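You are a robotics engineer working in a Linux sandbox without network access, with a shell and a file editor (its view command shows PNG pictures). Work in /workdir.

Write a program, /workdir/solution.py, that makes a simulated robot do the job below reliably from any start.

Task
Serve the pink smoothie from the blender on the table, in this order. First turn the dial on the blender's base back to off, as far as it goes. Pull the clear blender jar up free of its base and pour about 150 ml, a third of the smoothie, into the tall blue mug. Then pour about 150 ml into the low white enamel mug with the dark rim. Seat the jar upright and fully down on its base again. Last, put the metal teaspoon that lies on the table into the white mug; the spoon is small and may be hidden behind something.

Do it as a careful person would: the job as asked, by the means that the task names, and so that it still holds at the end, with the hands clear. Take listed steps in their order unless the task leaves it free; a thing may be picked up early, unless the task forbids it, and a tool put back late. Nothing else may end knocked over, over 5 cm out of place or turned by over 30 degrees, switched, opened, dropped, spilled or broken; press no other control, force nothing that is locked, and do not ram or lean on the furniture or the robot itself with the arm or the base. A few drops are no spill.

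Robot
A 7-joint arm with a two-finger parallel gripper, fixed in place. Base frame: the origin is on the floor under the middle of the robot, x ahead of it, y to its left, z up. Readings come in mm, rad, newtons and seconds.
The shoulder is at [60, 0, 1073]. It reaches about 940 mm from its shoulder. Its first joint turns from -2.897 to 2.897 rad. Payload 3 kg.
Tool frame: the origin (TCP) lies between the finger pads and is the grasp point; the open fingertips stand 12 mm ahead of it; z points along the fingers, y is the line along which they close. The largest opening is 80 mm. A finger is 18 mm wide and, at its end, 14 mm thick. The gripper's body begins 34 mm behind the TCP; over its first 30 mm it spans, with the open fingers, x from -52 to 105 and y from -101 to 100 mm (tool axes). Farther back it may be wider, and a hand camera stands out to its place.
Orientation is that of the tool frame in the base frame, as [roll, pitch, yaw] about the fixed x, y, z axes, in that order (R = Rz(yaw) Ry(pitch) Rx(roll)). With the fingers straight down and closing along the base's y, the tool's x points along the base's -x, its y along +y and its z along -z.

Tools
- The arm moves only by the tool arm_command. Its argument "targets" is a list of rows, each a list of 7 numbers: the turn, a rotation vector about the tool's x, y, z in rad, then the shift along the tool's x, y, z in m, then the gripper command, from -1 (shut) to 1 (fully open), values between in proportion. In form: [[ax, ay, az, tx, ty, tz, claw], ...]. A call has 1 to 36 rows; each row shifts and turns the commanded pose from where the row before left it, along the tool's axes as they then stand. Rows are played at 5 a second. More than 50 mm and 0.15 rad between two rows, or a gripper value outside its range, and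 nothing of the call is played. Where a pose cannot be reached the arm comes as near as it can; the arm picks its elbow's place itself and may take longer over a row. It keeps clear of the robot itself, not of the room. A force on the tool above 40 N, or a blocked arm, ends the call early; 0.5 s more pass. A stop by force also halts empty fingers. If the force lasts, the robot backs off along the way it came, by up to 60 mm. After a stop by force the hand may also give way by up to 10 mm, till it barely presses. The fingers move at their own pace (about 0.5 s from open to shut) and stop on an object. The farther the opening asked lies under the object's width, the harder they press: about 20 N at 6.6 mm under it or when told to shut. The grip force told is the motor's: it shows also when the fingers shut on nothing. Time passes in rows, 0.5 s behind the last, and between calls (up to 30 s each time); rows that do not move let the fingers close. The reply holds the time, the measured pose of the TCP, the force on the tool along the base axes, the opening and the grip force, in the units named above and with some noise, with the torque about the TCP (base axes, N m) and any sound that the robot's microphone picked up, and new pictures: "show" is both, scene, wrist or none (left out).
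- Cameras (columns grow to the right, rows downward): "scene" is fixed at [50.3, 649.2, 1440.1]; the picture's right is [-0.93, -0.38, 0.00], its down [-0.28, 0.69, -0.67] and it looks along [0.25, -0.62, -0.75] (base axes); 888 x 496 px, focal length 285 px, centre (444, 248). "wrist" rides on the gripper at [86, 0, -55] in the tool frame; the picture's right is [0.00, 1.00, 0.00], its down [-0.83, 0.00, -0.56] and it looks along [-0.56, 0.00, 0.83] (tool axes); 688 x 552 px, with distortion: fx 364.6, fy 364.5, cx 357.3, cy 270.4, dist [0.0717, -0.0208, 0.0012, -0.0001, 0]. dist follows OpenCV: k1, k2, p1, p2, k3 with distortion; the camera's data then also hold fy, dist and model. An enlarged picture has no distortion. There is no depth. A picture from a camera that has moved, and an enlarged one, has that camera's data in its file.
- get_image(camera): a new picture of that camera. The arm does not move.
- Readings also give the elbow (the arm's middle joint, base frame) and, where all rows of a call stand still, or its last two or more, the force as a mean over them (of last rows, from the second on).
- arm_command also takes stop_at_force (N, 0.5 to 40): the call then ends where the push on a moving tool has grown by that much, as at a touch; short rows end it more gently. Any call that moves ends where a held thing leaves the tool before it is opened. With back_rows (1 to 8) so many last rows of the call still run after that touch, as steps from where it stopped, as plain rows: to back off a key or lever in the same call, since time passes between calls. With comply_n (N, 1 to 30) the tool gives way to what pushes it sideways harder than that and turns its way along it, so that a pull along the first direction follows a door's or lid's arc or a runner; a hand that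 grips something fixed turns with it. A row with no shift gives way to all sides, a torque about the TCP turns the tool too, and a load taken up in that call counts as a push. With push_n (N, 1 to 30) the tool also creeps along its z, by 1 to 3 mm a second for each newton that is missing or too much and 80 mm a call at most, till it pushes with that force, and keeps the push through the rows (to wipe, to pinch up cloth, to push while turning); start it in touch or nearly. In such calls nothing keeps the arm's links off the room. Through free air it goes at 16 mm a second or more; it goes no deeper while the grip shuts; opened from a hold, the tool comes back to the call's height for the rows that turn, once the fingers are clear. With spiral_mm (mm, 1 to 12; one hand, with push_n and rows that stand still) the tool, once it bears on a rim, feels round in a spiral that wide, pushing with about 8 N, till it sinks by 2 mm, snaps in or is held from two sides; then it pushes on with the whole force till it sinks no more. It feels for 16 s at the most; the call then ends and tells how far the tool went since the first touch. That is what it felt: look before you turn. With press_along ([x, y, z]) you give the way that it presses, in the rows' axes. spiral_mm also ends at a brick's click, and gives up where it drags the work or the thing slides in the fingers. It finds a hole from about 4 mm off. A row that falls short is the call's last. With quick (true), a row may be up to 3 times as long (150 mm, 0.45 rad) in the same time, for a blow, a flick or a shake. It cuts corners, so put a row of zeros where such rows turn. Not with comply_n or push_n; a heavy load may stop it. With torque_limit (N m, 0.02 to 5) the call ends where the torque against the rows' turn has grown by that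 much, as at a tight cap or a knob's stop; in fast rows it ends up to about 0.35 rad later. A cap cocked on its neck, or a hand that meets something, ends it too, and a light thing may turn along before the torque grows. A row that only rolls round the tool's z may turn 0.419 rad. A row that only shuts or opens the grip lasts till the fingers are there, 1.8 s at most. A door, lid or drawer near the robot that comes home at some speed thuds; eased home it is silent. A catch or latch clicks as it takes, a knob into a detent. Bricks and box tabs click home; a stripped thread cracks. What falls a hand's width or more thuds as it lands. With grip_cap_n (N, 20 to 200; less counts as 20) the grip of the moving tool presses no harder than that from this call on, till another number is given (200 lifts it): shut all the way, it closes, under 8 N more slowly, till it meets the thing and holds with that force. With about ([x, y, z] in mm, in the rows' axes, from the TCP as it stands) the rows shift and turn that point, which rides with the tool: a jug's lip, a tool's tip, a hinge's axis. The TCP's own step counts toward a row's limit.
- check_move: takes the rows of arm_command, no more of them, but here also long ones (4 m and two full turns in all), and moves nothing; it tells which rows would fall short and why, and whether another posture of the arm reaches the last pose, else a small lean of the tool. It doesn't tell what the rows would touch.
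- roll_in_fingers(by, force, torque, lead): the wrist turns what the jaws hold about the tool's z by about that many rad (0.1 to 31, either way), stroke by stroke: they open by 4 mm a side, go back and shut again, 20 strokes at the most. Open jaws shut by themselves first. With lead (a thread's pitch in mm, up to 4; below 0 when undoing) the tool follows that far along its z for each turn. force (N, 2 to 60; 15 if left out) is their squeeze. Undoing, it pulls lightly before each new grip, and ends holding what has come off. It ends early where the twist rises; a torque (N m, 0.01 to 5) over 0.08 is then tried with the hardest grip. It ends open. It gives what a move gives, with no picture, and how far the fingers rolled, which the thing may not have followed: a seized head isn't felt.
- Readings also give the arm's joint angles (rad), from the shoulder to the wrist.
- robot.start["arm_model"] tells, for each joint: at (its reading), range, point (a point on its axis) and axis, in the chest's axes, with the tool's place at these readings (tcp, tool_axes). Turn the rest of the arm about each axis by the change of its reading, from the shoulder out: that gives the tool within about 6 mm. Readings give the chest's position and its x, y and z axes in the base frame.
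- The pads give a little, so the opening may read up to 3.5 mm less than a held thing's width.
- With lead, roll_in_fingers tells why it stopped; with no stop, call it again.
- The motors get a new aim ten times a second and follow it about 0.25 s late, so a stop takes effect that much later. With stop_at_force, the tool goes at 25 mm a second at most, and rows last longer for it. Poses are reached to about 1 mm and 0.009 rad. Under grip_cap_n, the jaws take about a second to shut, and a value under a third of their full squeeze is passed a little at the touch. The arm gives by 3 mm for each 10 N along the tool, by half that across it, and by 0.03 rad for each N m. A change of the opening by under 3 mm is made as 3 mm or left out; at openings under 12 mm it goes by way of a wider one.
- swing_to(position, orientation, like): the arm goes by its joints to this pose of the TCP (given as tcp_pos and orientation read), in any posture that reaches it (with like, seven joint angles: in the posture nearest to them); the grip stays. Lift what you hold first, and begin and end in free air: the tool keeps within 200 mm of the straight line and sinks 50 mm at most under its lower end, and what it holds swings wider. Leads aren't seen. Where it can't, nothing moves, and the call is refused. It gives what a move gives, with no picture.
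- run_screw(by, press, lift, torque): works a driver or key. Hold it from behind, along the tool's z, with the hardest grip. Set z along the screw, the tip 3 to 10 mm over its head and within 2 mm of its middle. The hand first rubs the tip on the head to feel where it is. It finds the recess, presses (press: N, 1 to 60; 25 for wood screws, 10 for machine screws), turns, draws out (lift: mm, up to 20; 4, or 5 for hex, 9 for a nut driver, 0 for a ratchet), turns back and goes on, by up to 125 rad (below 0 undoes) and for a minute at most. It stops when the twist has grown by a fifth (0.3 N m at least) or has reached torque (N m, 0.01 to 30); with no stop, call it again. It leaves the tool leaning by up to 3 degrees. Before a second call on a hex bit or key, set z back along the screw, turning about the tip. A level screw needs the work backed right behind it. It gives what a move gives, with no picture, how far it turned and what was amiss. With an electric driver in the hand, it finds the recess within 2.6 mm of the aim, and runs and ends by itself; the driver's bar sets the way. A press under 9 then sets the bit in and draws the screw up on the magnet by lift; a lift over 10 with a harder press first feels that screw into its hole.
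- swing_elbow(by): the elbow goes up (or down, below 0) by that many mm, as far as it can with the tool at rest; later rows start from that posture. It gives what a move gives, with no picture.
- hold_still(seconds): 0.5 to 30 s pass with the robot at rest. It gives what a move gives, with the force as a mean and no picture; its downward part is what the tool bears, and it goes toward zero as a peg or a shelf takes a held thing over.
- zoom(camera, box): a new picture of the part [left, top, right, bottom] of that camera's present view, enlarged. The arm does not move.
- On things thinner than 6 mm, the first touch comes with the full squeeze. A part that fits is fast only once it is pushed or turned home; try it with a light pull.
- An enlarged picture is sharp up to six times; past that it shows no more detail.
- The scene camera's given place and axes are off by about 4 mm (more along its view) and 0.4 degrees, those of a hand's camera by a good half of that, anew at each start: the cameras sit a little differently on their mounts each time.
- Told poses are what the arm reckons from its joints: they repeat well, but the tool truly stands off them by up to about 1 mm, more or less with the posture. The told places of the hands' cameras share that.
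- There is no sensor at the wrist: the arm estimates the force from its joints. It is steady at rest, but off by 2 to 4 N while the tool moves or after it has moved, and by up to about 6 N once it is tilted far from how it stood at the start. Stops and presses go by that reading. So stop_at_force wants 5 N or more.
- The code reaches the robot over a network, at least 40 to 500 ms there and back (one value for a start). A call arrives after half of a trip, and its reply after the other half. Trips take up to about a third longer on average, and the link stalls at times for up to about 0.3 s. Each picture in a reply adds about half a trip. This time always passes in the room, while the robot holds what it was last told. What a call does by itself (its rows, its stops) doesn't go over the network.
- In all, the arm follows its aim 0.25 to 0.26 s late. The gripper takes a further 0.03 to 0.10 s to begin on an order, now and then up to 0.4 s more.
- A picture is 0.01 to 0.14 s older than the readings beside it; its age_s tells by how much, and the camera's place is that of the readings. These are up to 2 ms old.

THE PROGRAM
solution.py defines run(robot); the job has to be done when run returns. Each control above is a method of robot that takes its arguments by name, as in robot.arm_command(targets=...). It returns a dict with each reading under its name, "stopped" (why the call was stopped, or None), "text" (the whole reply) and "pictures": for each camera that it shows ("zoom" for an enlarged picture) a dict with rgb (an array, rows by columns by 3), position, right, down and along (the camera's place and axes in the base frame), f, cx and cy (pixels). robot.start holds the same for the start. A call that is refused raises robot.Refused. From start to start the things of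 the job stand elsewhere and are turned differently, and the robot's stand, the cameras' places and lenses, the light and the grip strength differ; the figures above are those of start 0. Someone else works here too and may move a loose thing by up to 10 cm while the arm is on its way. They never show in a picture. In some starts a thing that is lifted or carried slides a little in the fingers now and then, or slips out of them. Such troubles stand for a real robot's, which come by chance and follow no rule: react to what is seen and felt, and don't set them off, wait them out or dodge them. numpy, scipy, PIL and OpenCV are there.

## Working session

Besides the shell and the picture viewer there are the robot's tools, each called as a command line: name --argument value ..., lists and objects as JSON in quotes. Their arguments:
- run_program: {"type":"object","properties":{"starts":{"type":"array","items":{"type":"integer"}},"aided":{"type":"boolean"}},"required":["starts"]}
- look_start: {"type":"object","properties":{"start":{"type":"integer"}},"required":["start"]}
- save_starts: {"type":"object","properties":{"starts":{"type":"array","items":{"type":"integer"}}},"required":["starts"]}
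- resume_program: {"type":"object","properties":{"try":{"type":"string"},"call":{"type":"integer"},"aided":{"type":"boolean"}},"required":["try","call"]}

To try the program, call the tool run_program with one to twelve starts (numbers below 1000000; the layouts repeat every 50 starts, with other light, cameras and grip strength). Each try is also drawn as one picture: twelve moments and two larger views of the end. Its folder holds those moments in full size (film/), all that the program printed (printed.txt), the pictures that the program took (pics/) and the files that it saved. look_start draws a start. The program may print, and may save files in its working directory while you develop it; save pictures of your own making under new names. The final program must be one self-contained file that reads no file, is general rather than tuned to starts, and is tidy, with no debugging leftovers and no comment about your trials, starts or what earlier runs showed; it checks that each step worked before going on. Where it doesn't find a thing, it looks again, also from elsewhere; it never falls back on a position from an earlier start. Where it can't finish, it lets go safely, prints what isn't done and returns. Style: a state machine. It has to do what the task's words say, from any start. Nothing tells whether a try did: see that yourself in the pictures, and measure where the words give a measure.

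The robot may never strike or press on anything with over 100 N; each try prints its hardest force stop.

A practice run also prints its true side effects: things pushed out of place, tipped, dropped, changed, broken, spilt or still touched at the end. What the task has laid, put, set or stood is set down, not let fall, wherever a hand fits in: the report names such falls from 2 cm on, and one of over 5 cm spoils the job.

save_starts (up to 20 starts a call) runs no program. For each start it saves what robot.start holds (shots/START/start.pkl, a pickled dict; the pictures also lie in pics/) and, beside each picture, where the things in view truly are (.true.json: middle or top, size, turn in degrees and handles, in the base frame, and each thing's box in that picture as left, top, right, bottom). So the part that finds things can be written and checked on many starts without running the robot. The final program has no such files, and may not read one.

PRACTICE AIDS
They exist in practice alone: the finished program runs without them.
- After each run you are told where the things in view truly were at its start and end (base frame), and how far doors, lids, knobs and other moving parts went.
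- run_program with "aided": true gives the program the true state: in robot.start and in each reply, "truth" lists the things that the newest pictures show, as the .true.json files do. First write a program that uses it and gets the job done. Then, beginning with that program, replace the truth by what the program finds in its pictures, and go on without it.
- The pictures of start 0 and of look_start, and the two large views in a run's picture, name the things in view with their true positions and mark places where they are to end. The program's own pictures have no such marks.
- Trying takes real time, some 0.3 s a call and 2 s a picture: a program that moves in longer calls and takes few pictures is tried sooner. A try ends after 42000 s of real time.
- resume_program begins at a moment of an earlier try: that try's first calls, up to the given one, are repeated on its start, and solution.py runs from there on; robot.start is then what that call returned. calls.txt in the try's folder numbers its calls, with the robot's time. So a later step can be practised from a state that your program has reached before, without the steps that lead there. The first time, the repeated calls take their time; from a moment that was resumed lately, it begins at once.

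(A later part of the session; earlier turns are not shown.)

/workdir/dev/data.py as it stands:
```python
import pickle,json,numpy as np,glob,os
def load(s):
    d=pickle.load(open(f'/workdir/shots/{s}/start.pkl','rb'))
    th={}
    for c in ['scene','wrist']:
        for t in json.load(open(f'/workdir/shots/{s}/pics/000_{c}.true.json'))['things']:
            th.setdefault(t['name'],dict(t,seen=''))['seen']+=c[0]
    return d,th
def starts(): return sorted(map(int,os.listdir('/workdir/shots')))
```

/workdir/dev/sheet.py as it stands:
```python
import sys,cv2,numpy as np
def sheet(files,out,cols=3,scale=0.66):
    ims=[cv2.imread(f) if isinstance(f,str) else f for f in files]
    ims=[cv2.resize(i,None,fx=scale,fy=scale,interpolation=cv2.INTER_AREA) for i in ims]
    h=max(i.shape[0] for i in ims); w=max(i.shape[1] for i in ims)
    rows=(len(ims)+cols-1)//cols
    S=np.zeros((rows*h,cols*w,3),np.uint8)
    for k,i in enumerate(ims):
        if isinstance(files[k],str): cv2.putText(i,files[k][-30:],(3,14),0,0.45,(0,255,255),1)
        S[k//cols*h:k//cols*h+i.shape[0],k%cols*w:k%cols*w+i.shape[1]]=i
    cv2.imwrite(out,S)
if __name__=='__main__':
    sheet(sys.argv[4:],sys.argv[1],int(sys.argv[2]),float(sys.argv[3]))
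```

View /tmp/s1.jpg

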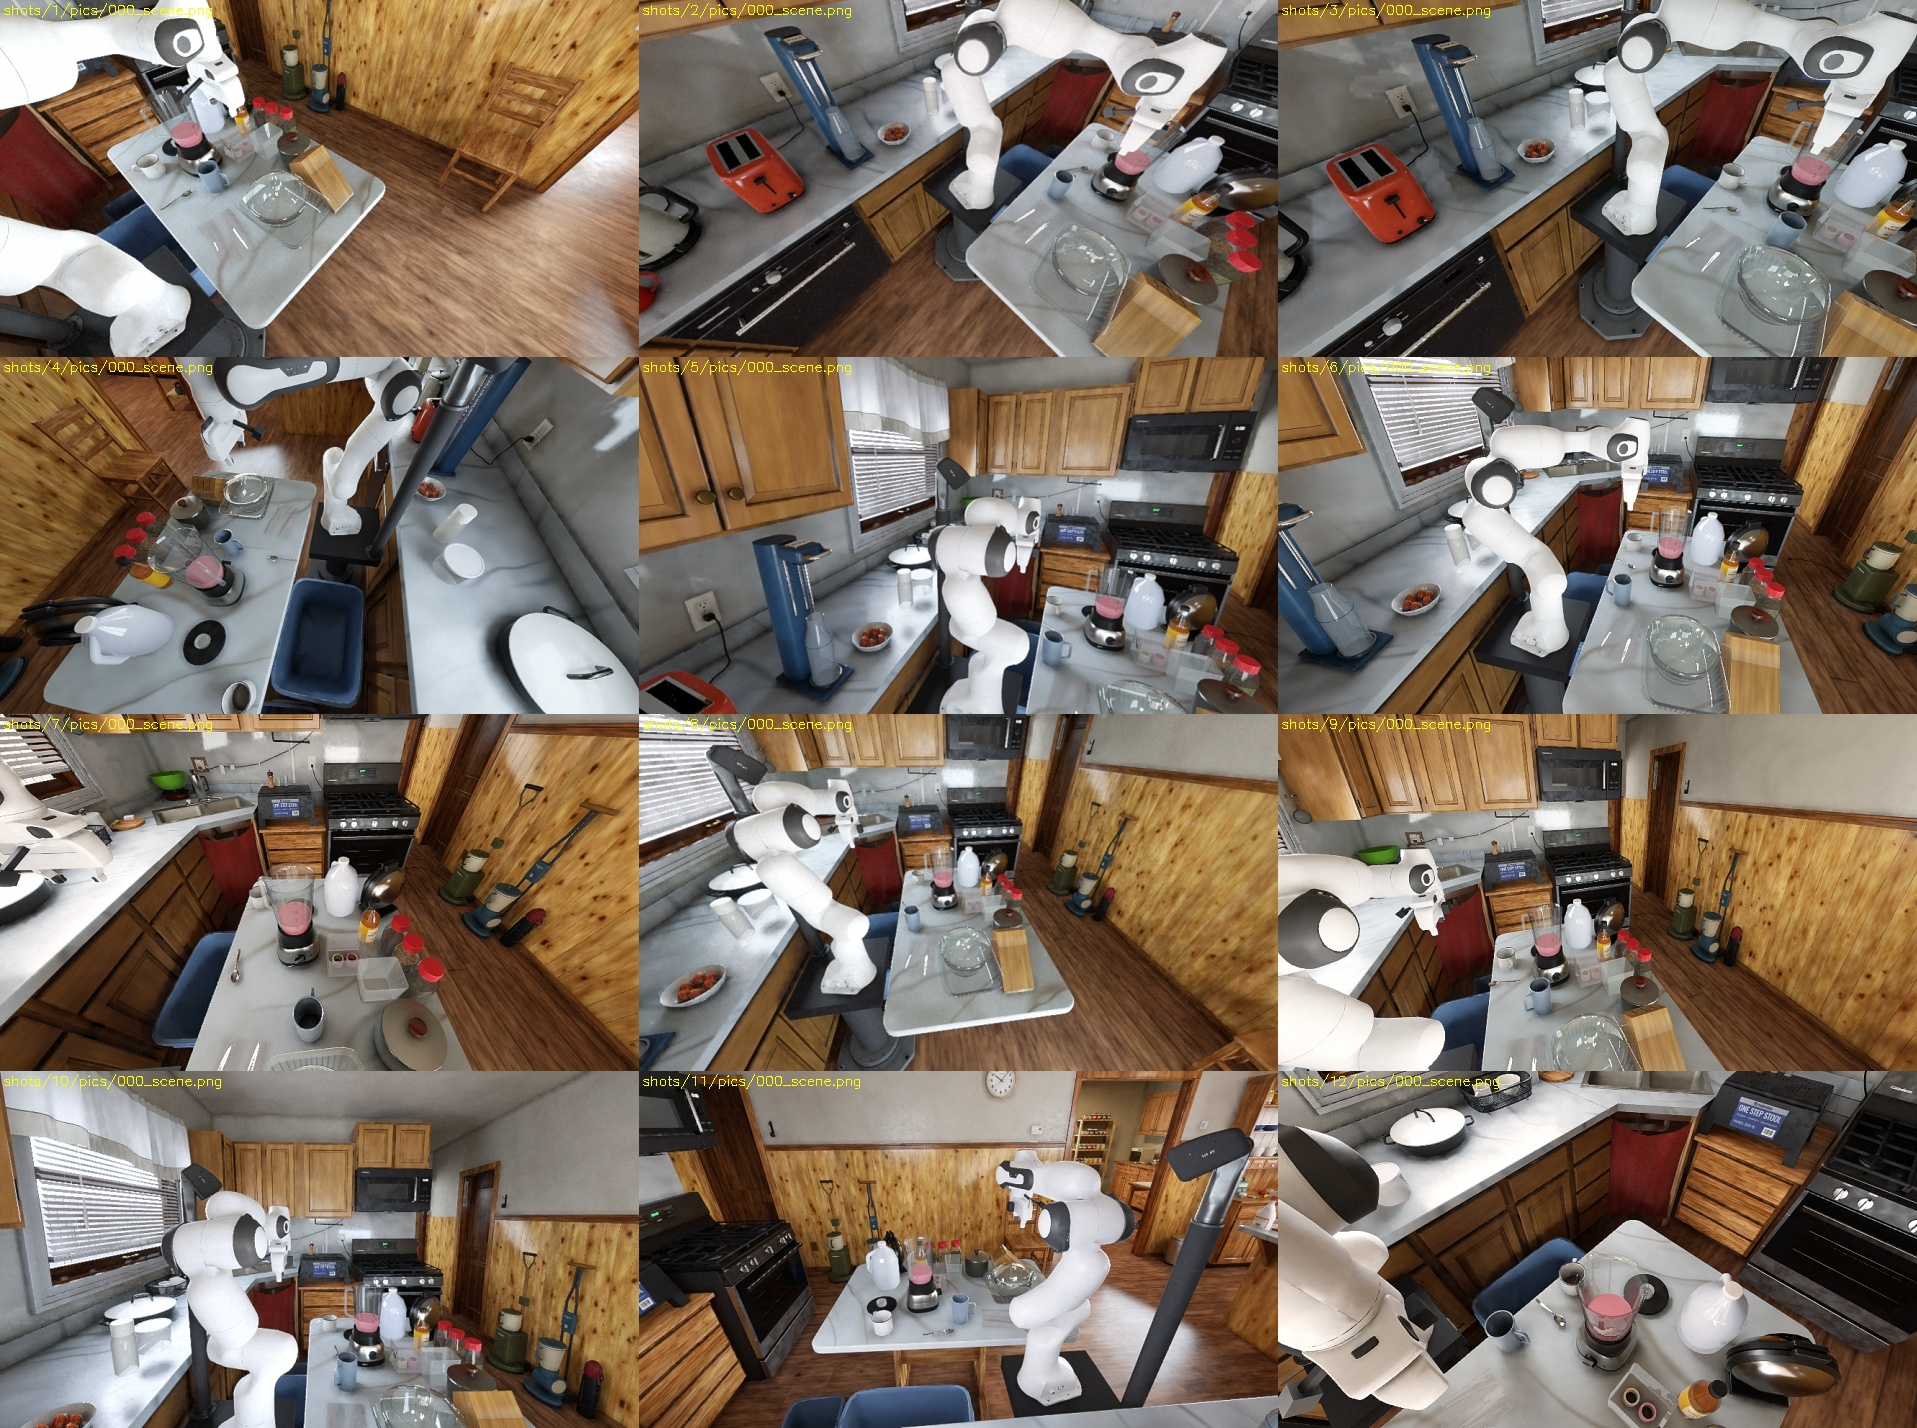

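View /tmp/w1.jpg

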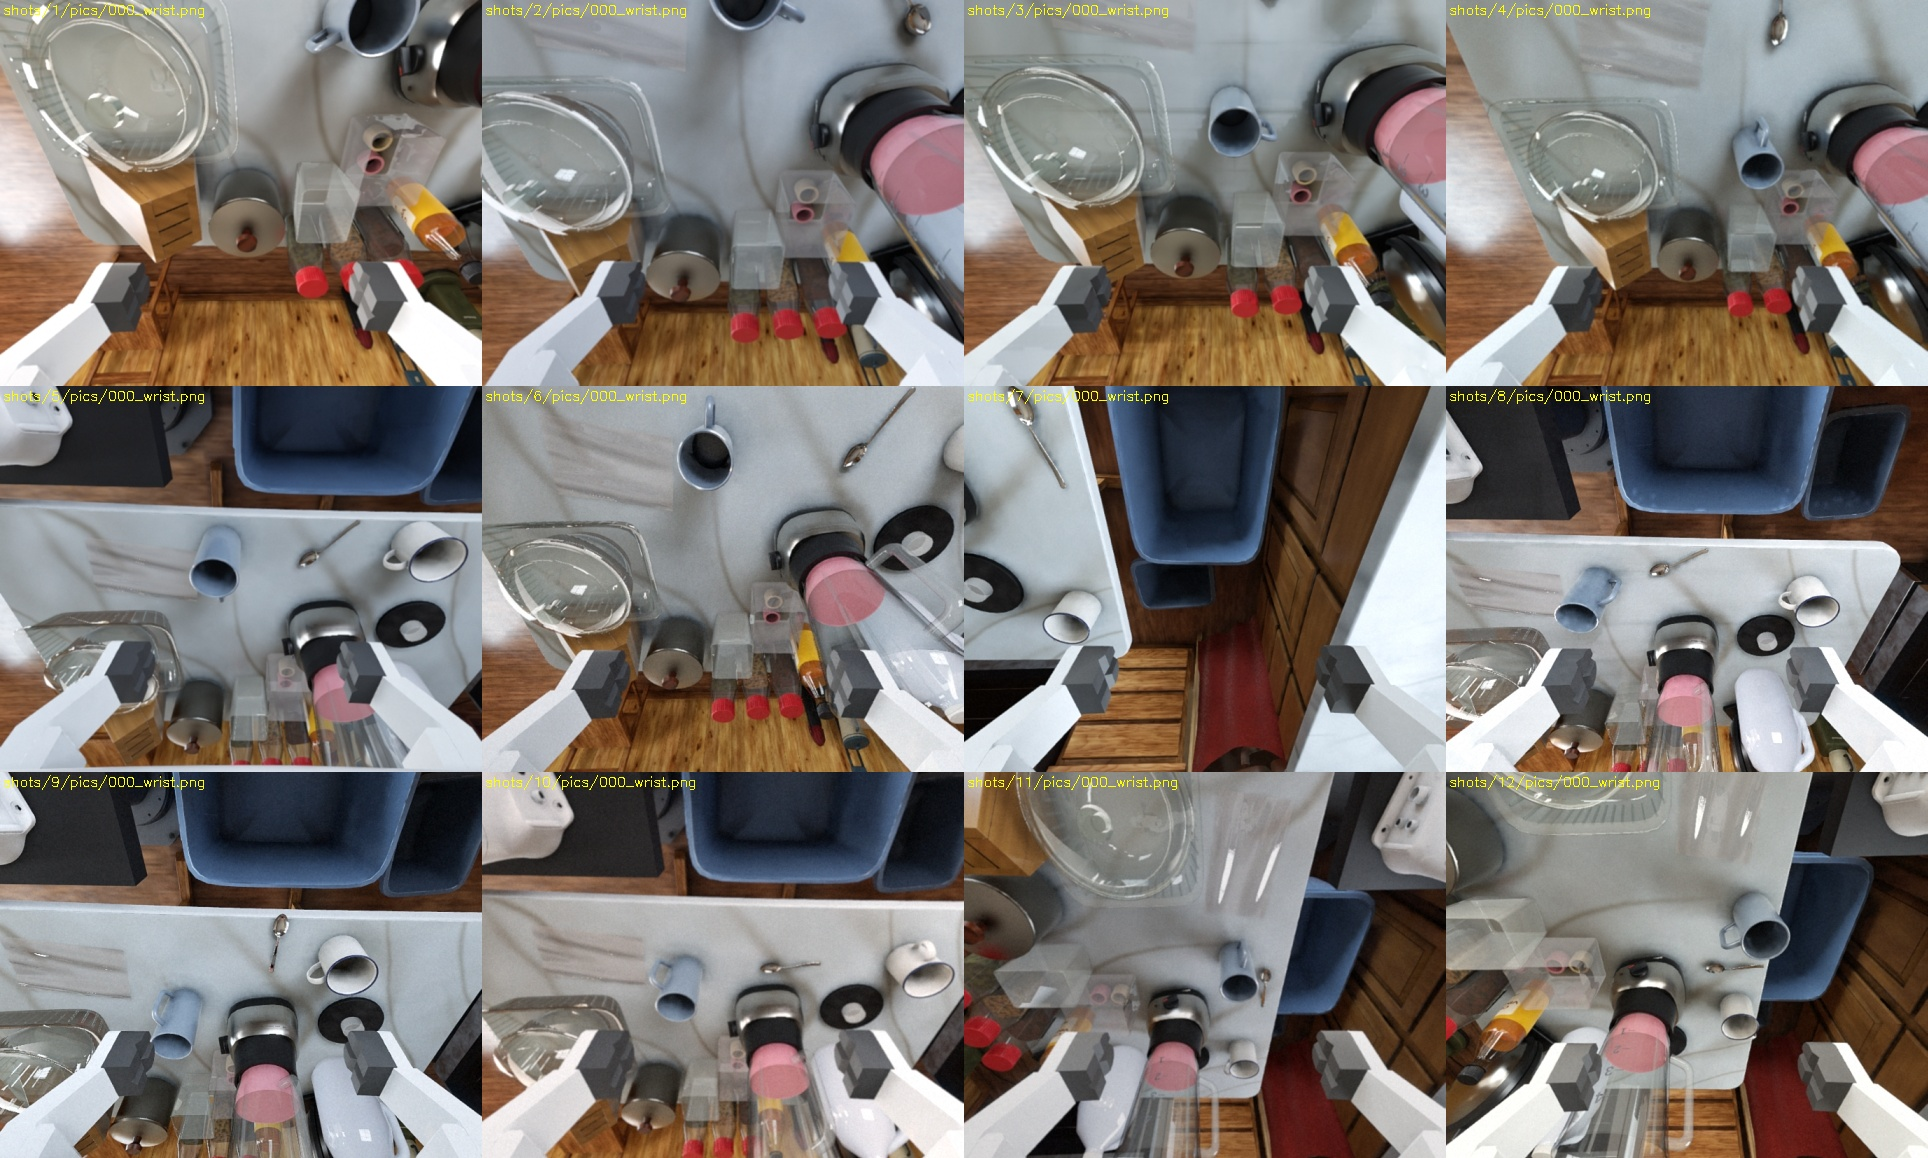

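```bash
cd /workdir; cat > /tmp/a.py <<'E'
import sys; sys.path.insert(0,'/workdir/dev')
from data import *
allt={}
rows=[]
for s in starts():
    d,th=load(s)
    j=th['blender jar']; yaw=np.radians(j['yaw']-8); R=np.array([[np.cos(yaw),-np.sin(yaw)],[np.sin(yaw),np.cos(yaw)]])
    o=np.array(j['centre'][:2])+R@[14,2]
    f=lambda p: np.r_[np.round(R.T@(np.array(p[:2])-o)),p[2]].astype(int).tolist()
    for n,t in th.items():
        if n in('tall mug','enamel mug','coffee spoon'): continue
        p=t.get('centre',t.get('top'))
        allt.setdefault((n,tuple(f(p))),(t.get('size'),t.get('yaw',0)-j['yaw']+8,t.get('foot_top_z'),[]))[3].append(s)
    print(s,'robot',f([0,0,0]),j['yaw']-8,[(n,f(th[n]['centre'])[:2],int((th[n]['yaw']-j['yaw']+8+180)%360-180)) for n in('tall mug','enamel mug','coffee spoon')], 'cam',f(d['pictures']['scene']['position']))
for k,v in allt.items(): print(k,v[:3],len(v[3]))
E
python3 /tmp/a.py
```

```text
0 robot [-490, -500, 0] 0.0 [('tall mug', [-165, -205], 169), ('enamel mug', [-168, 152], 88), ('coffee spoon', [-149, -67], -81)] cam [-440, 149, 1440]
1 robot [-490, -450, 0] 0.0 [('tall mug', [-33, -186], -63), ('enamel mug', [-181, 126], 155), ('coffee spoon', [-190, -104], -7)] cam [-269, -950, 1600]
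2 robot [-490, -450, 0] 0.0 [('tall mug', [-163, -194], 66), ('enamel mug', [-154, 276], 105), ('coffee spoon', [-166, -2], 48)] cam [-90, -949, 1600]
3 robot [-490, -450, 0] 0.0 [('tall mug', [23, -216], 73), ('enamel mug', [-221, -33], -4), ('coffee spoon', [-202, -210], 35)] cam [-91, -1099, 1600]
4 robot [-490, -450, 0] 0.0 [('tall mug', [22, -185], 177), ('enamel mug', [-209, 357], 93), ('coffee spoon', [-215, -169], 6)] cam [-440, 199, 1600]
5 robot [-490, -550, 0] 0.0 [('tall mug', [-206, -233], 4), ('enamel mug', [-226, 128], -72), ('coffee spoon', [-226, -22], -48)] cam [-270, -1199, 1600]
6 robot [-490, -450, 0] 0.0 [('tall mug', [-207, -213], 174), ('enamel mug', [-189, 253], 96), ('coffee spoon', [-213, 70], -37)] cam [-90, -1099, 1600]
7 robot [-440, -500, 0] -90.0 [('tall mug', [44, -254], 81), ('enamel mug', [-182, 281], 49), ('coffee spoon', [-227, -62], -83)] cam [60, -449, 1440]
8 robot [-490, -450, 0] 0.0 [('tall mug', [-196, -184], 114), ('enamel mug', [-161, 264], -97), ('coffee spoon', [-241, -14], -68)] cam [-90, -1099, 1600]
9 robot [-490, -450, 0] 0.0 [('tall mug', [-85, -187], -155), ('enamel mug', [-194, 134], -71), ('coffee spoon', [-218, 21], 174)] cam [-90, -949, 1600]
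10 robot [-490, -450, 0] 0.0 [('tall mug', [-136, -211], -138), ('enamel mug', [-166, 290], -169), ('coffee spoon', [-135, 43], -88)] cam [-270, -1099, 1440]
11 robot [-490, -500, 0] -90.0 [('tall mug', [-149, -201], -100), ('enamel mug', [-173, 179], 41), ('coffee spoon', [-229, -79], -88)] cam [-1139, -100, 1600]
12 robot [-490, -450, 0] -90.0 [('tall mug', [-206, -182], 24), ('enamel mug', [-221, 85], 128), ('coffee spoon', [-200, -50], 0)] cam [160, -229, 1600]
13 robot [-440, -500, 0] -90.0 [('tall mug', [-7, -199], 177), ('enamel mug', [-208, 283], 93), ('coffee spoon', [-226, -32], -157)] cam [60, -449, 1440]
14 robot [-440, -500, 0] -90.0 [('tall mug', [-15, -170], -13), ('enamel mug', [-206, 232], 59), ('coffee spoon', [-143, -211], 83)] cam [210, -101, 1599]
15 robot [-490, -450, 0] 0.0 [('tall mug', [-205, -189], 5), ('enamel mug', [-144, 212], 90), ('coffee spoon', [-106, -194], -98)] cam [-270, -1099, 1600]
16 robot [-490, -450, 0] -90.0 [('tall mug', [-21, -169], 23), ('enamel mug', [-181, 215], -23), ('coffee spoon', [-179, -76], -74)] cam [160, -229, 1600]
17 robot [-490, -500, 0] 0.0 [('tall mug', [6, -235], 85), ('enamel mug', [-181, 56], -43), ('coffee spoon', [-217, -192], -106)] cam [-439, 149, 1440]
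18 robot [-490, -450, 0] -90.0 [('tall mug', [-214, -209], 1), ('enamel mug', [-201, 228], -88), ('coffee spoon', [-212, -30], 25)] cam [-1139, -50, 1440]
19 robot [-490, -450, 0] 0.0 [('tall mug', [-41, -208], -34), ('enamel mug', [-186, 159], -139), ('coffee spoon', [-208, -68], -89)] cam [-439, -1099, 1600]
20 robot [-490, -500, 0] 0.0 [('tall mug', [-204, -163], -76), ('enamel mug', [-204, 317], -133), ('coffee spoon', [-171, 40], 83)] cam [-91, -1149, 1600]
21 robot [-490, -550, 0] 0.0 [('tall mug', [3, -192], -134), ('enamel mug', [-203, 158], 40), ('coffee spoon', [-213, -31], -112)] cam [-439, -50, 1440]
22 robot [-490, -450, 0] 0.0 [('tall mug', [66, -184], 5), ('enamel mug', [-215, 74], -64), ('coffee spoon', [-167, -89], 64)] cam [-89, -1099, 1600]
23 robot [-490, -550, 0] 0.0 [('tall mug', [-155, -166], -173), ('enamel mug', [-237, 110], 95), ('coffee spoon', [-150, -17], -82)] cam [-439, -50, 1440]
24 robot [-490, -450, 0] 0.0 [('tall mug', [-44, -183], 95), ('enamel mug', [-182, 333], -46), ('coffee spoon', [-204, -131], 2)] cam [-90, -949, 1440]
25 robot [-490, -450, 0] 0.0 [('tall mug', [-108, -208], -6), ('enamel mug', [-201, 94], -8), ('coffee spoon', [-219, -127], -179)] cam [-440, -949, 1600]
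26 robot [-490, -550, 0] 0.0 [('tall mug', [-67, -206], -100), ('enamel mug', [-220, 112], -94), ('coffee spoon', [-170, -44], 89)] cam [-90, -1199, 1600]
27 robot [-490, -450, 0] 0.0 [('tall mug', [-214, -181], 164), ('enamel mug', [-168, 199], -156), ('coffee spoon', [-213, -25], -111)] cam [-90, -1099, 1600]
28 robot [-490, -450, 0] 0.0 [('tall mug', [-119, -179], -98), ('enamel mug', [-194, 214], -59), ('coffee spoon', [-172, -28], 106)] cam [-440, -1099, 1600]
29 robot [-490, -450, 0] 0.0 [('tall mug', [-14, -224], -72), ('enamel mug', [-204, 208], 50), ('coffee spoon', [-202, -89], 46)] cam [-270, -949, 1600]
30 robot [-490, -550, 0] 0.0 [('tall mug', [-152, -171], -24), ('enamel mug', [-191, 92], -37), ('coffee spoon', [-36, -189], 105)] cam [-91, -1049, 1600]
31 robot [-490, -450, 0] 0.0 [('tall mug', [-59, -214], 143), ('enamel mug', [-182, 168], 159), ('coffee spoon', [-223, 22], 20)] cam [-91, -949, 1600]
32 robot [-490, -450, 0] 0.0 [('tall mug', [-15, -206], -82), ('enamel mug', [-175, 68], -179), ('coffee spoon', [-186, -58], -51)] cam [-90, -1099, 1600]
33 robot [-490, -450, 0] 0.0 [('tall mug', [-220, -152], 153), ('enamel mug', [-198, 290], 29), ('coffee spoon', [-212, -31], -16)] cam [-270, -949, 1600]
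34 robot [-490, -450, 0] 0.0 [('tall mug', [-199, -205], 61), ('enamel mug', [-213, 54], 175), ('coffee spoon', [-22, -179], -87)] cam [-90, -949, 1440]
35 robot [-490, -450, 0] 0.0 [('tall mug', [-26, -201], -115), ('enamel mug', [-214, 164], 49), ('coffee spoon', [-256, -204], -88)] cam [-90, -949, 1600]
('blender dial', (12, -87, 821)) (None, 0.0, None) 36
('blender jar', (-14, -2, 1006)) ([177.0, 148.0, 223.0], 8.0, [895.0, 1118.0]) 36
('casserole lid', (45, -485, 919)) ([222.0, 222.0, 65.0], 0.0, [886.0, 951.0]) 15
('glass casserole', (45, -485, 828)) ([224.0, 224.0, 126.0], 0.0, [765.0, 891.0]) 11
('small pot lid', (295, -325, 893)) ([148.0, 148.0, 47.0], 0.0, [870.0, 917.0]) 2
('ribbed baking dish', (50, -505, 799)) ([250.0, 332.0, 78.0], 2.0, [760.0, 838.0]) 4
('red cap', (382, -200, 935)) ([56.0, 56.0, 19.0], 0.0, [925.0, 944.0]) 1
('cordless blender', (0, 0, 838)) ([168.0, 168.0, 156.0], 8.0, [760.0, 916.0]) 6
('clear wrap', (-154, -400, 763)) (None, 0.0, None) 6
('lid', (275, 15, 988)) ([32.0, 32.0, 16.0], 50.0, [980.0, 996.0]) 3
('clear bag', (175, -75, 808)) (None, 0.0, None) 2
('blender seat', (0, 0, 895)) ([112.0, 112.0], 8.0, None) 5
('slotted wooden block', (242, -530, 852)) ([128.0, 240.0, 185.0], -1.0, [760.0, 945.0]) 1
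('white cap', (195, 215, 1029)) ([42.0, 42.0, 13.0], 20.0, [1022.0, 1035.0]) 1
('napkin ring', (149, -75, 777)) ([42.0, 42.0, 30.0], 0.0, [762.0, 792.0]) 1
```

```bash
cd /workdir; cat > dev/lib0.py <<'E'
import numpy as np, cv2, pickle, json
from scipy.spatial.transform import Rotation as Rot
UP=np.array([0,0,1.])
def unit(v):
    v=np.asarray(v,float); return v/np.linalg.norm(v)
def rot(axis,ang): return Rot.from_rotvec(unit(axis)*ang).as_matrix()
def frame(z,x):
    z=unit(z); x=np.asarray(x,float); x=unit(x-z*(x@z)); return np.column_stack([x,np.cross(z,x),z])
def hdir(deg): return np.array([np.cos(np.radians(deg)),np.sin(np.radians(deg)),0])
CAM_AT=np.array([86.,0,-55]); CAM_TILT=np.arcsin(0.5621)
def cam_pose(eye,target,up):
    R=frame(np.asarray(target,float)-eye,up)@rot([0,1,0],CAM_TILT)
    return eye-R@CAM_AT,R
class Arm:
    def __init__(s,robot):
        s.r=robot; s.last=robot.start; s.claw=1. if s.last['grip_width']>70 else -1.; s.truth={}; s.note(s.last); s.log=[]
    def note(s,r):
        if 'tcp_pos' in r: s.last=r
        for t in (r.get('truth') or []):
            s.truth[t['name']]=t
        return r
    @property
    def p(s): return np.array(s.last['tcp_pos'],float)
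    @property
    def R(s): return Rot.from_euler('xyz',s.last['orientation']).as_matrix()
    def rows(s,poses,step,turn,claw):
        p,R=s.p,s.R; out=[]
        for q,Q in poses:
            w=Rot.from_matrix(R.T@Q).as_rotvec(); d=np.asarray(q)-p
            n=max(1,int(np.ceil(max(np.linalg.norm(d)/step,np.linalg.norm(w)/turn))))
            for i in range(n):
                out.append([*(w/n),*(R.T@d/n/1000),claw]); R=R@Rot.from_rotvec(w/n).as_matrix()
            p=np.asarray(q,float)
        return [[float(v) for v in r] for r in out]
    def path(s,poses,step=40,turn=.14,claw=None,hold=0,show=None,**kw):
        if claw is not None: s.claw=claw
        rows=s.rows(poses,step,turn,s.claw)+[[0.]*6+[s.claw]]*hold
        for i in range(0,len(rows),36):
            k=dict(kw)
            if show and i+36>=len(rows): k['show']=show
            r=s.note(s.r.arm_command(targets=rows[i:i+36],**k))
            if r['stopped']: print('STOP',r['stopped']); break
        return r
    def go(s,p,R=None,**kw): return s.path([(p,s.R if R is None else R)],**kw)
    def swing(s,p,R,like=None):
        k={} if like is None else {'like':[float(v) for v in like]}
        r=s.note(s.r.swing_to(position=[float(v) for v in p],orientation=[float(v) for v in Rot.from_matrix(R).as_euler('xyz')],**k))
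        if r['stopped']: print('STOP',r['stopped'])
        return r
    def grip(s,w,n=1,**kw):
        s.claw=float(w/40-1); return s.note(s.r.arm_command(targets=[[0.]*6+[s.claw]]*n,**kw))
    def pic(s,c='wrist'): return s.note(s.r.get_image(camera=c))['pictures'][c]
    def zoom(s,box,c='wrist'): return s.note(s.r.zoom(camera=c,box=[int(v) for v in box]))['pictures']['zoom']
    def say(s,tag=''):
        l=s.last; print(tag,'t',l['clock'],'p',l['tcp_pos'],'F',l['wrist_force'],'T',l['ft_torque'],'w',l['grip_width'],l['finger_force'],'q',l['joint angles'])
E
cat > dev/e1.py <<'E'
def run(robot):
    a=Arm(robot)
    print(type(robot.start['truth']), list(a.truth))
    B=np.array([490,500,760.])
    def view(eye,tgt,up=UP,z=None):
        p,R=cam_pose(B+eye,B+tgt,up)
        r=a.go(p,R,hold=1,show='wrist'); a.say(); print('  err',a.p-p,Rot.from_matrix(R.T@a.R).as_rotvec())
        if z: print(robot.zoom(camera='wrist',box=z)['text'])
        return r
    r=view([-170,0,500],[-170,0,0],[-1,-1,0]); print(r['text']); print(r.keys())
    view([0,0,620],[0,0,0],[-1,-1,0],z=[157,110,557,430])
    view([-100,-250,520],[0,0,200],[-1,-1,0])
    view([40,-290,330],[0,0,200],-UP)
    view([35,-250,200],[12,-87,61],-UP,z=[277,206,437,334])
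    view([-100,-230,230],[12,-87,61],-UP,z=[277,206,437,334])
    robot.get_image(camera='scene')
    view([-200,-250,300],[0,0,220],-UP)
    view([-330,-80,300],[0,0,220],-UP)
    robot.get_image(camera='scene')
E
cat dev/lib0.py dev/e1.py > solution.py
```

```text
(no output)
```

run_program --starts '[0]' --aided true

```text
start 0: the program ran to its end; ended at 17 s after 13 calls; force stops 0; side effects: none; picture: runs/003_start0/film.png
truly, at the start (base frame, mm): blender dial middle [502.0, 413.0, 821.0], turned to 60.0 degrees (shut 0.0, open 60.0); blender jar middle [476.0, 498.0, 1006.0], turned 8.0 degrees; tall mug middle [325.0, 295.0, 823.0], turned 169.0 degrees; enamel mug middle [322.0, 652.0, 800.0], turned 88.0 degrees; coffee spoon middle [341.0, 433.0, 767.0], turned -81.0 degrees
truly, at the end (base frame, mm): blender dial middle [502.0, 413.0, 821.0], turned to 60.0 degrees (shut 0.0, open 60.0); blender jar middle [476.0, 498.0, 1006.0], turned 8.0 degrees; tall mug middle [325.0, 295.0, 823.0], turned 169.0 degrees; enamel mug middle [322.0, 652.0, 800.0], turned 88.0 degrees; coffee spoon middle [341.0, 433.0, 767.0], turned -81.0 degrees; cordless blender middle [490.0, 500.0, 838.0], turned 8.0 degrees
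truly, parts that move: blender dial turns from 0 (shut) to 60 (open) degrees: 60 at the start, 60 to 60 on the way, 60 at the end
2, 0.016, 2.258, 0.37]
  err [ 0.26549835  0.16549835 -0.27058973] [ 1.07880750e-03  7.70970891e-05 -9.87915943e-04]
clock: 2.7
tcp_pos: [348.7, 528.6, 1165.9]
orientation: [3.142, -0.597, -2.355]
wrist_force: [-1.5, 0.9, 0.6]
ft_torque: [-0.06, -0.08, 0.32]
grip_width: 80.0
finger_force: 0.0
joint angles: [0.878, 0.726, 0.286, 0.742, 0.016, 2.258, 0.37]
elbow: [213.9, 222.2, 1257.0]
joints allow a turn about the tool's z of: [1.745, -4.189]
chest position: [0.1, 0.0, 1072.8]
chest axes: [[1.0, -0.0001, 0.0], [0.0001, 1.0, 0.0], [0.0, 0.0, 1.0]]
dict_keys(['stopped', 'text', 'clock', 'tcp_pos', 'orientation', 'wrist_force', 'ft_torque', 'grip_width', 'finger_force', 'joint angles', 'elbow', "joints allow a turn about the tool's z of", 'chest position', 'chest axes', 'truth', 'pictures'])
 t 3.8 p [357.4, 527.6, 1172.6] F [-1.4, 2.1, 0.0] T [-0.22, 0.03, 0.24] w 80.0 0.1 q [0.909, 0.853, 0.281, 0.494, -0.009, 2.381, 0.367]
  err [-161.03450165   -0.83450165 -113.57058973] [ 1.70198274e-03  7.71701997e-05 -1.60914161e-04]
1.73 times; it has an f, cx and cy of its own
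 t 6.4 p [440.2, 323.6, 1230.7] F [-0.5, -0.2, -0.1] T [0.02, 0.25, 0.0] w 80.0 0.1 q [0.468, -0.19, 0.099, 1.89, 0.34, 1.478, -0.253]
  err [-0.45116783 -0.11678614 -0.09334761] [ 0.00064231 -0.00218138 -0.00138818]
 t 8.8 p [516.2, 311.3, 1088.2] F [-0.9, -0.5, 1.2] T [0.08, -0.1, 0.05] w 80.0 0.1 q [0.504, -0.073, -0.033, 2.187, 0.653, 0.946, -1.604]
  err [ 0.14721362  0.18270127 -0.4706654 ] [-0.0033518   0.00695053  0.00365406]
 t 10.7 p [511.0, 347.4, 930.4] F [0.4, -0.5, -0.4] T [0.22, 0.11, 0.12] w 80.0 0.1 q [0.586, 0.213, 0.035, 2.222, 0.417, 0.618, -1.422]
  err [-0.35860975  0.72406038  0.21065533] [ 0.00051097 -0.00335796  0.0003689 ]
4.29 times; it has an f, cx and cy of its own
 t 12.9 p [449.6, 346.0, 955.6] F [-0.8, -0.4, -0.6] T [0.15, 0.12, 0.25] w 80.0 0.2 q [0.733, 0.012, -0.009, 2.457, 0.096, 0.449, -0.267]
  err [0.3527716  0.35398517 0.0738505 ] [-0.00153715 -0.00249123 -0.00411317]
4.29 times; it has an f, cx and cy of its own
 t 14.8 p [352.6, 328.4, 1076.7] F [-1.4, -1.3, -2.5] T [0.33, 0.05, -0.02] w 80.0 0.0 q [0.85, -0.543, 0.049, 2.894, 0.297, 0.063, -0.281]
  err [-0.35613308 -0.29516635  0.43358981] [3.23314664e-03 1.12335822e-05 1.83678971e-03]
 t 17.2 p [257.9, 444.3, 1077.2] F [-1.8, -0.4, -0.2] T [0.1, -0.1, 0.07] w 80.0 0.0 q [0.199, -0.649, 1.058, 2.583, -0.145, 0.496, 1.15]
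  err [ 0.1799804   0.61029828 -0.42372839] [ 0.0024052   0.00049079 -0.00129551]
```

```bash
cd /workdir
ls runs/003_start0 runs/003_start0/pics; python3 dev/sheet.py /tmp/a.jpg 3 0.9 $(ls runs/003_start0/pics/*.png | grep -v scene | grep -v 000_ | sed -n '1p;4,11p')
```

```text
runs/003_start0:
calls.txt
film
film.png
pics
printed.txt
solution.py

runs/003_start0/pics:
000_scene.json
000_scene.png
000_wrist.json
000_wrist.png
001_wrist.json
001_wrist.png
002_wrist.json
002_wrist.png
003_zoom.json
003_zoom.png
004_wrist.json
004_wrist.png
006_wrist.json
006_wrist.png
007_wrist.json
007_wrist.png
008_zoom.json
008_zoom.png
009_wrist.json
009_wrist.png
011_zoom.json
011_zoom.png
012_scene.json
012_scene.png
013_wrist.json
013_wrist.png
014_wrist.json
014_wrist.png
015_scene.json
015_scene.png
```

View /tmp/a.jpg

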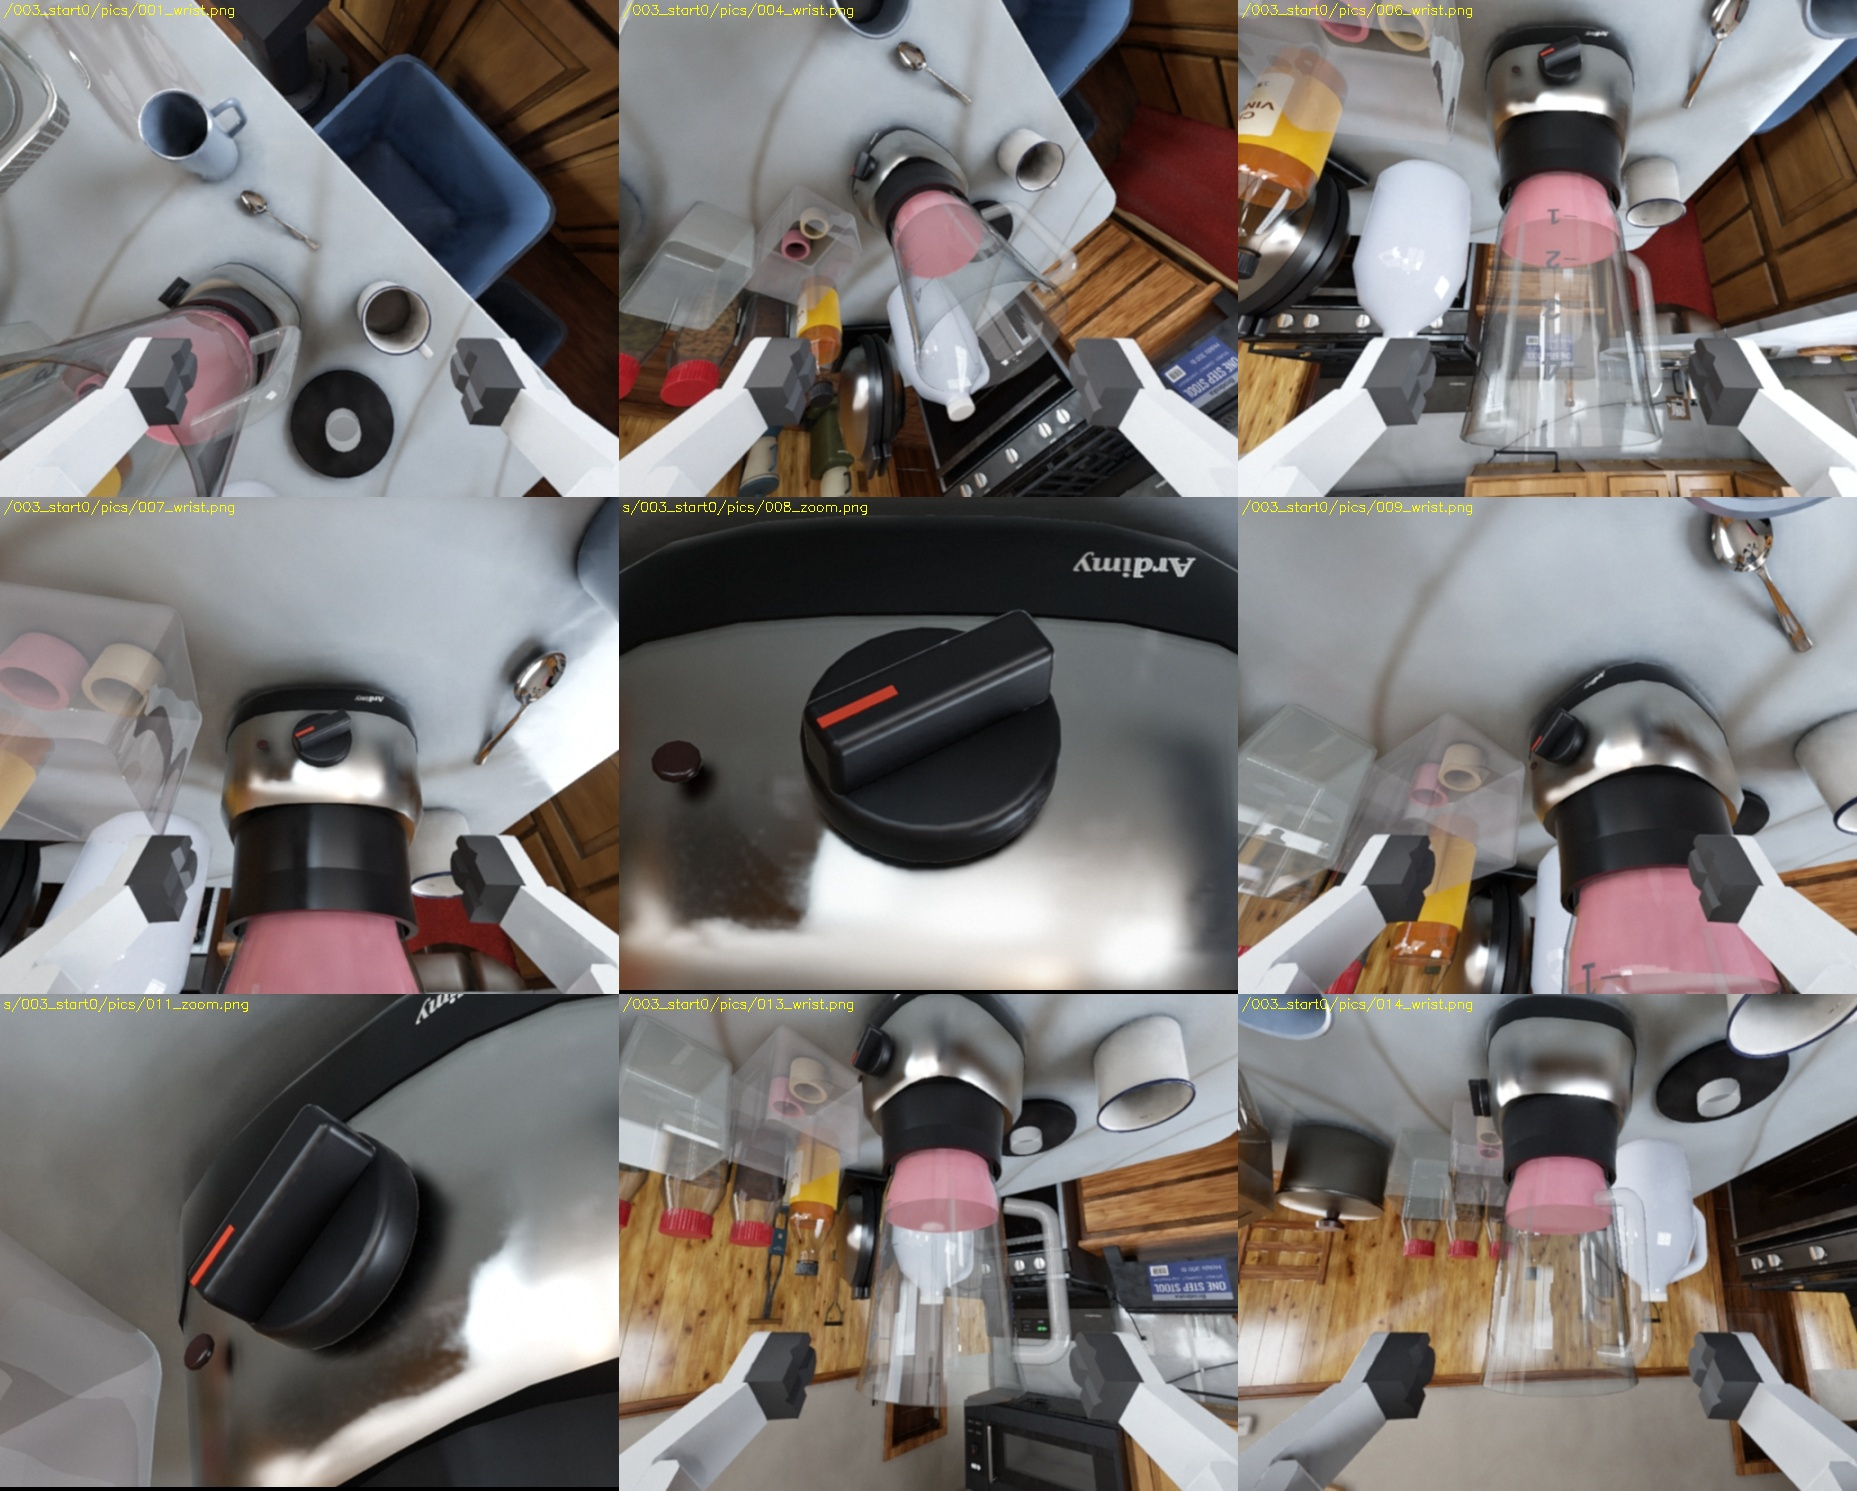

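```bash
cd /workdir; cat > dev/e2.py <<'E'
def proj(c,P):
    d=np.asarray(P,float)-c['position']; z=d@c['along']
    return np.array([c['cx']+c['f']*(d@c['right'])/z,c['cy']+c['f']*(d@c['down'])/z])
def run(robot):
    a=Arm(robot)
    B=np.array([490,500,760.])
    sc=robot.start['pictures']['scene']
    def view(eye,tgt,up=UP,z=None,swing=False):
        p,R=cam_pose(B+eye,B+tgt,up)
        if swing: a.swing(p,R)
        r=a.go(p,R,hold=2,show='wrist'); a.say()
        if z: robot.zoom(camera='wrist',box=z)
    P=np.array([300,300,1150.])
    v=unit(P-sc['position']); z=unit(-UP-v*(-UP@v))
    for k,x in enumerate([np.cross(v,z),v,-np.cross(v,z)]):
        R=frame(z,x); p=P+R@[0,0,40]
        try: a.swing(p,R)
        except robot.Refused as e: print(e); continue
        a.go(p,R,hold=2); a.say()
        u=proj(sc,P-R@[0,0,20]); a.zoom([u[0]-125,u[1]-70,u[0]+125,u[1]+70],'scene')
    h=hdir(158)
    view(hdir(248)*330+[0,0,290],h*20+[0,0,250],UP,swing=True,z=[157,110,557,430])
    view(hdir(200)*300+[0,0,430],[0,0,280],UP,z=[157,110,557,430])
    view(h*300+[0,0,380],h*60+[0,0,260],UP,z=[157,110,557,430])
    robot.get_image(camera='scene')
E
cat dev/lib0.py dev/e2.py > solution.py
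```

```text
(no output)
```

run_program --starts '[0]' --aided true

```text
start 0: the program ran to its end; ended at 25 s after 17 calls; force stops 0; side effects: none; picture: runs/004_start0/film.png
truly, at the start (base frame, mm): blender dial middle [502.0, 413.0, 821.0], turned to 60.0 degrees (shut 0.0, open 60.0); blender jar middle [476.0, 498.0, 1006.0], turned 8.0 degrees; tall mug middle [325.0, 295.0, 823.0], turned 169.0 degrees; enamel mug middle [322.0, 652.0, 800.0], turned 88.0 degrees; coffee spoon middle [341.0, 433.0, 767.0], turned -81.0 degrees
truly, at the end (base frame, mm): blender dial middle [502.0, 413.0, 821.0], turned to 60.0 degrees (shut 0.0, open 60.0); blender jar middle [476.0, 498.0, 1006.0], turned 8.0 degrees; tall mug middle [325.0, 295.0, 823.0], turned 169.0 degrees; coffee spoon middle [341.0, 433.0, 767.0], turned -81.0 degrees; cordless blender middle [490.0, 500.0, 838.0], turned 8.0 degrees; blender lid middle [485.0, 710.0, 777.0], turned 0.0 degrees; white cap middle [685.0, 715.0, 1029.0], turned 20.0 degrees
truly, parts that move: blender dial turns from 0 (shut) to 60 (open) degrees: 60 at the start, 60 to 60 on the way, 60 at the end
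 t 7.6 p [286.8, 318.6, 1116.4] F [-1.5, 0.6, -2.3] T [0.06, 0.09, 0.07] w 80.0 0.0 q [1.684, -0.885, -0.848, 2.609, -0.082, 0.974, -2.738]
 t 11.2 p [286.5, 318.7, 1116.7] F [-1.7, -0.1, -0.2] T [0.1, -0.12, -0.05] w 80.0 0.0 q [0.738, -0.564, -0.024, 2.569, 0.635, 1.155, -1.745]
 t 15.2 p [286.7, 318.2, 1116.7] F [-0.6, -0.3, -1.3] T [0.15, 0.22, -0.14] w 80.0 0.2 q [0.218, -0.62, 0.408, 2.545, 0.857, 1.333, -0.347]
 t 19.1 p [394.0, 277.8, 999.1] F [-3.7, -0.9, -1.8] T [0.28, 0.36, -0.06] w 80.0 0.1 q [-0.836, 0.494, 0.983, 2.791, 1.944, 1.649, -0.103]
 t 21.9 p [269.5, 419.7, 1111.3] F [-1.5, -0.8, -1.0] T [0.29, -0.07, 0.32] w 80.0 0.1 q [-0.29, 1.665, 1.536, 2.852, 2.857, 2.183, -1.77]
 t 24.3 p [273.5, 587.7, 1062.1] F [-4.0, 0.2, -0.1] T [0.08, -0.03, 0.44] w 80.0 0.2 q [0.639, 1.672, 1.522, 1.703, 2.777, 2.723, -1.796]
```

```bash
cd /workdir; ls runs/004_start0/pics/*.png; python3 dev/sheet.py /tmp/a.jpg 2 1 $(ls runs/004_start0/pics/*zoom.png)
```

```text
runs/004_start0/pics/000_scene.png
runs/004_start0/pics/000_wrist.png
runs/004_start0/pics/004_zoom.png
runs/004_start0/pics/007_zoom.png
runs/004_start0/pics/011_zoom.png
runs/004_start0/pics/013_wrist.png
runs/004_start0/pics/015_zoom.png
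runs/004_start0/pics/016_wrist.png
runs/004_start0/pics/017_zoom.png
runs/004_start0/pics/018_wrist.png
runs/004_start0/pics/020_zoom.png
runs/004_start0/pics/021_scene.png
```

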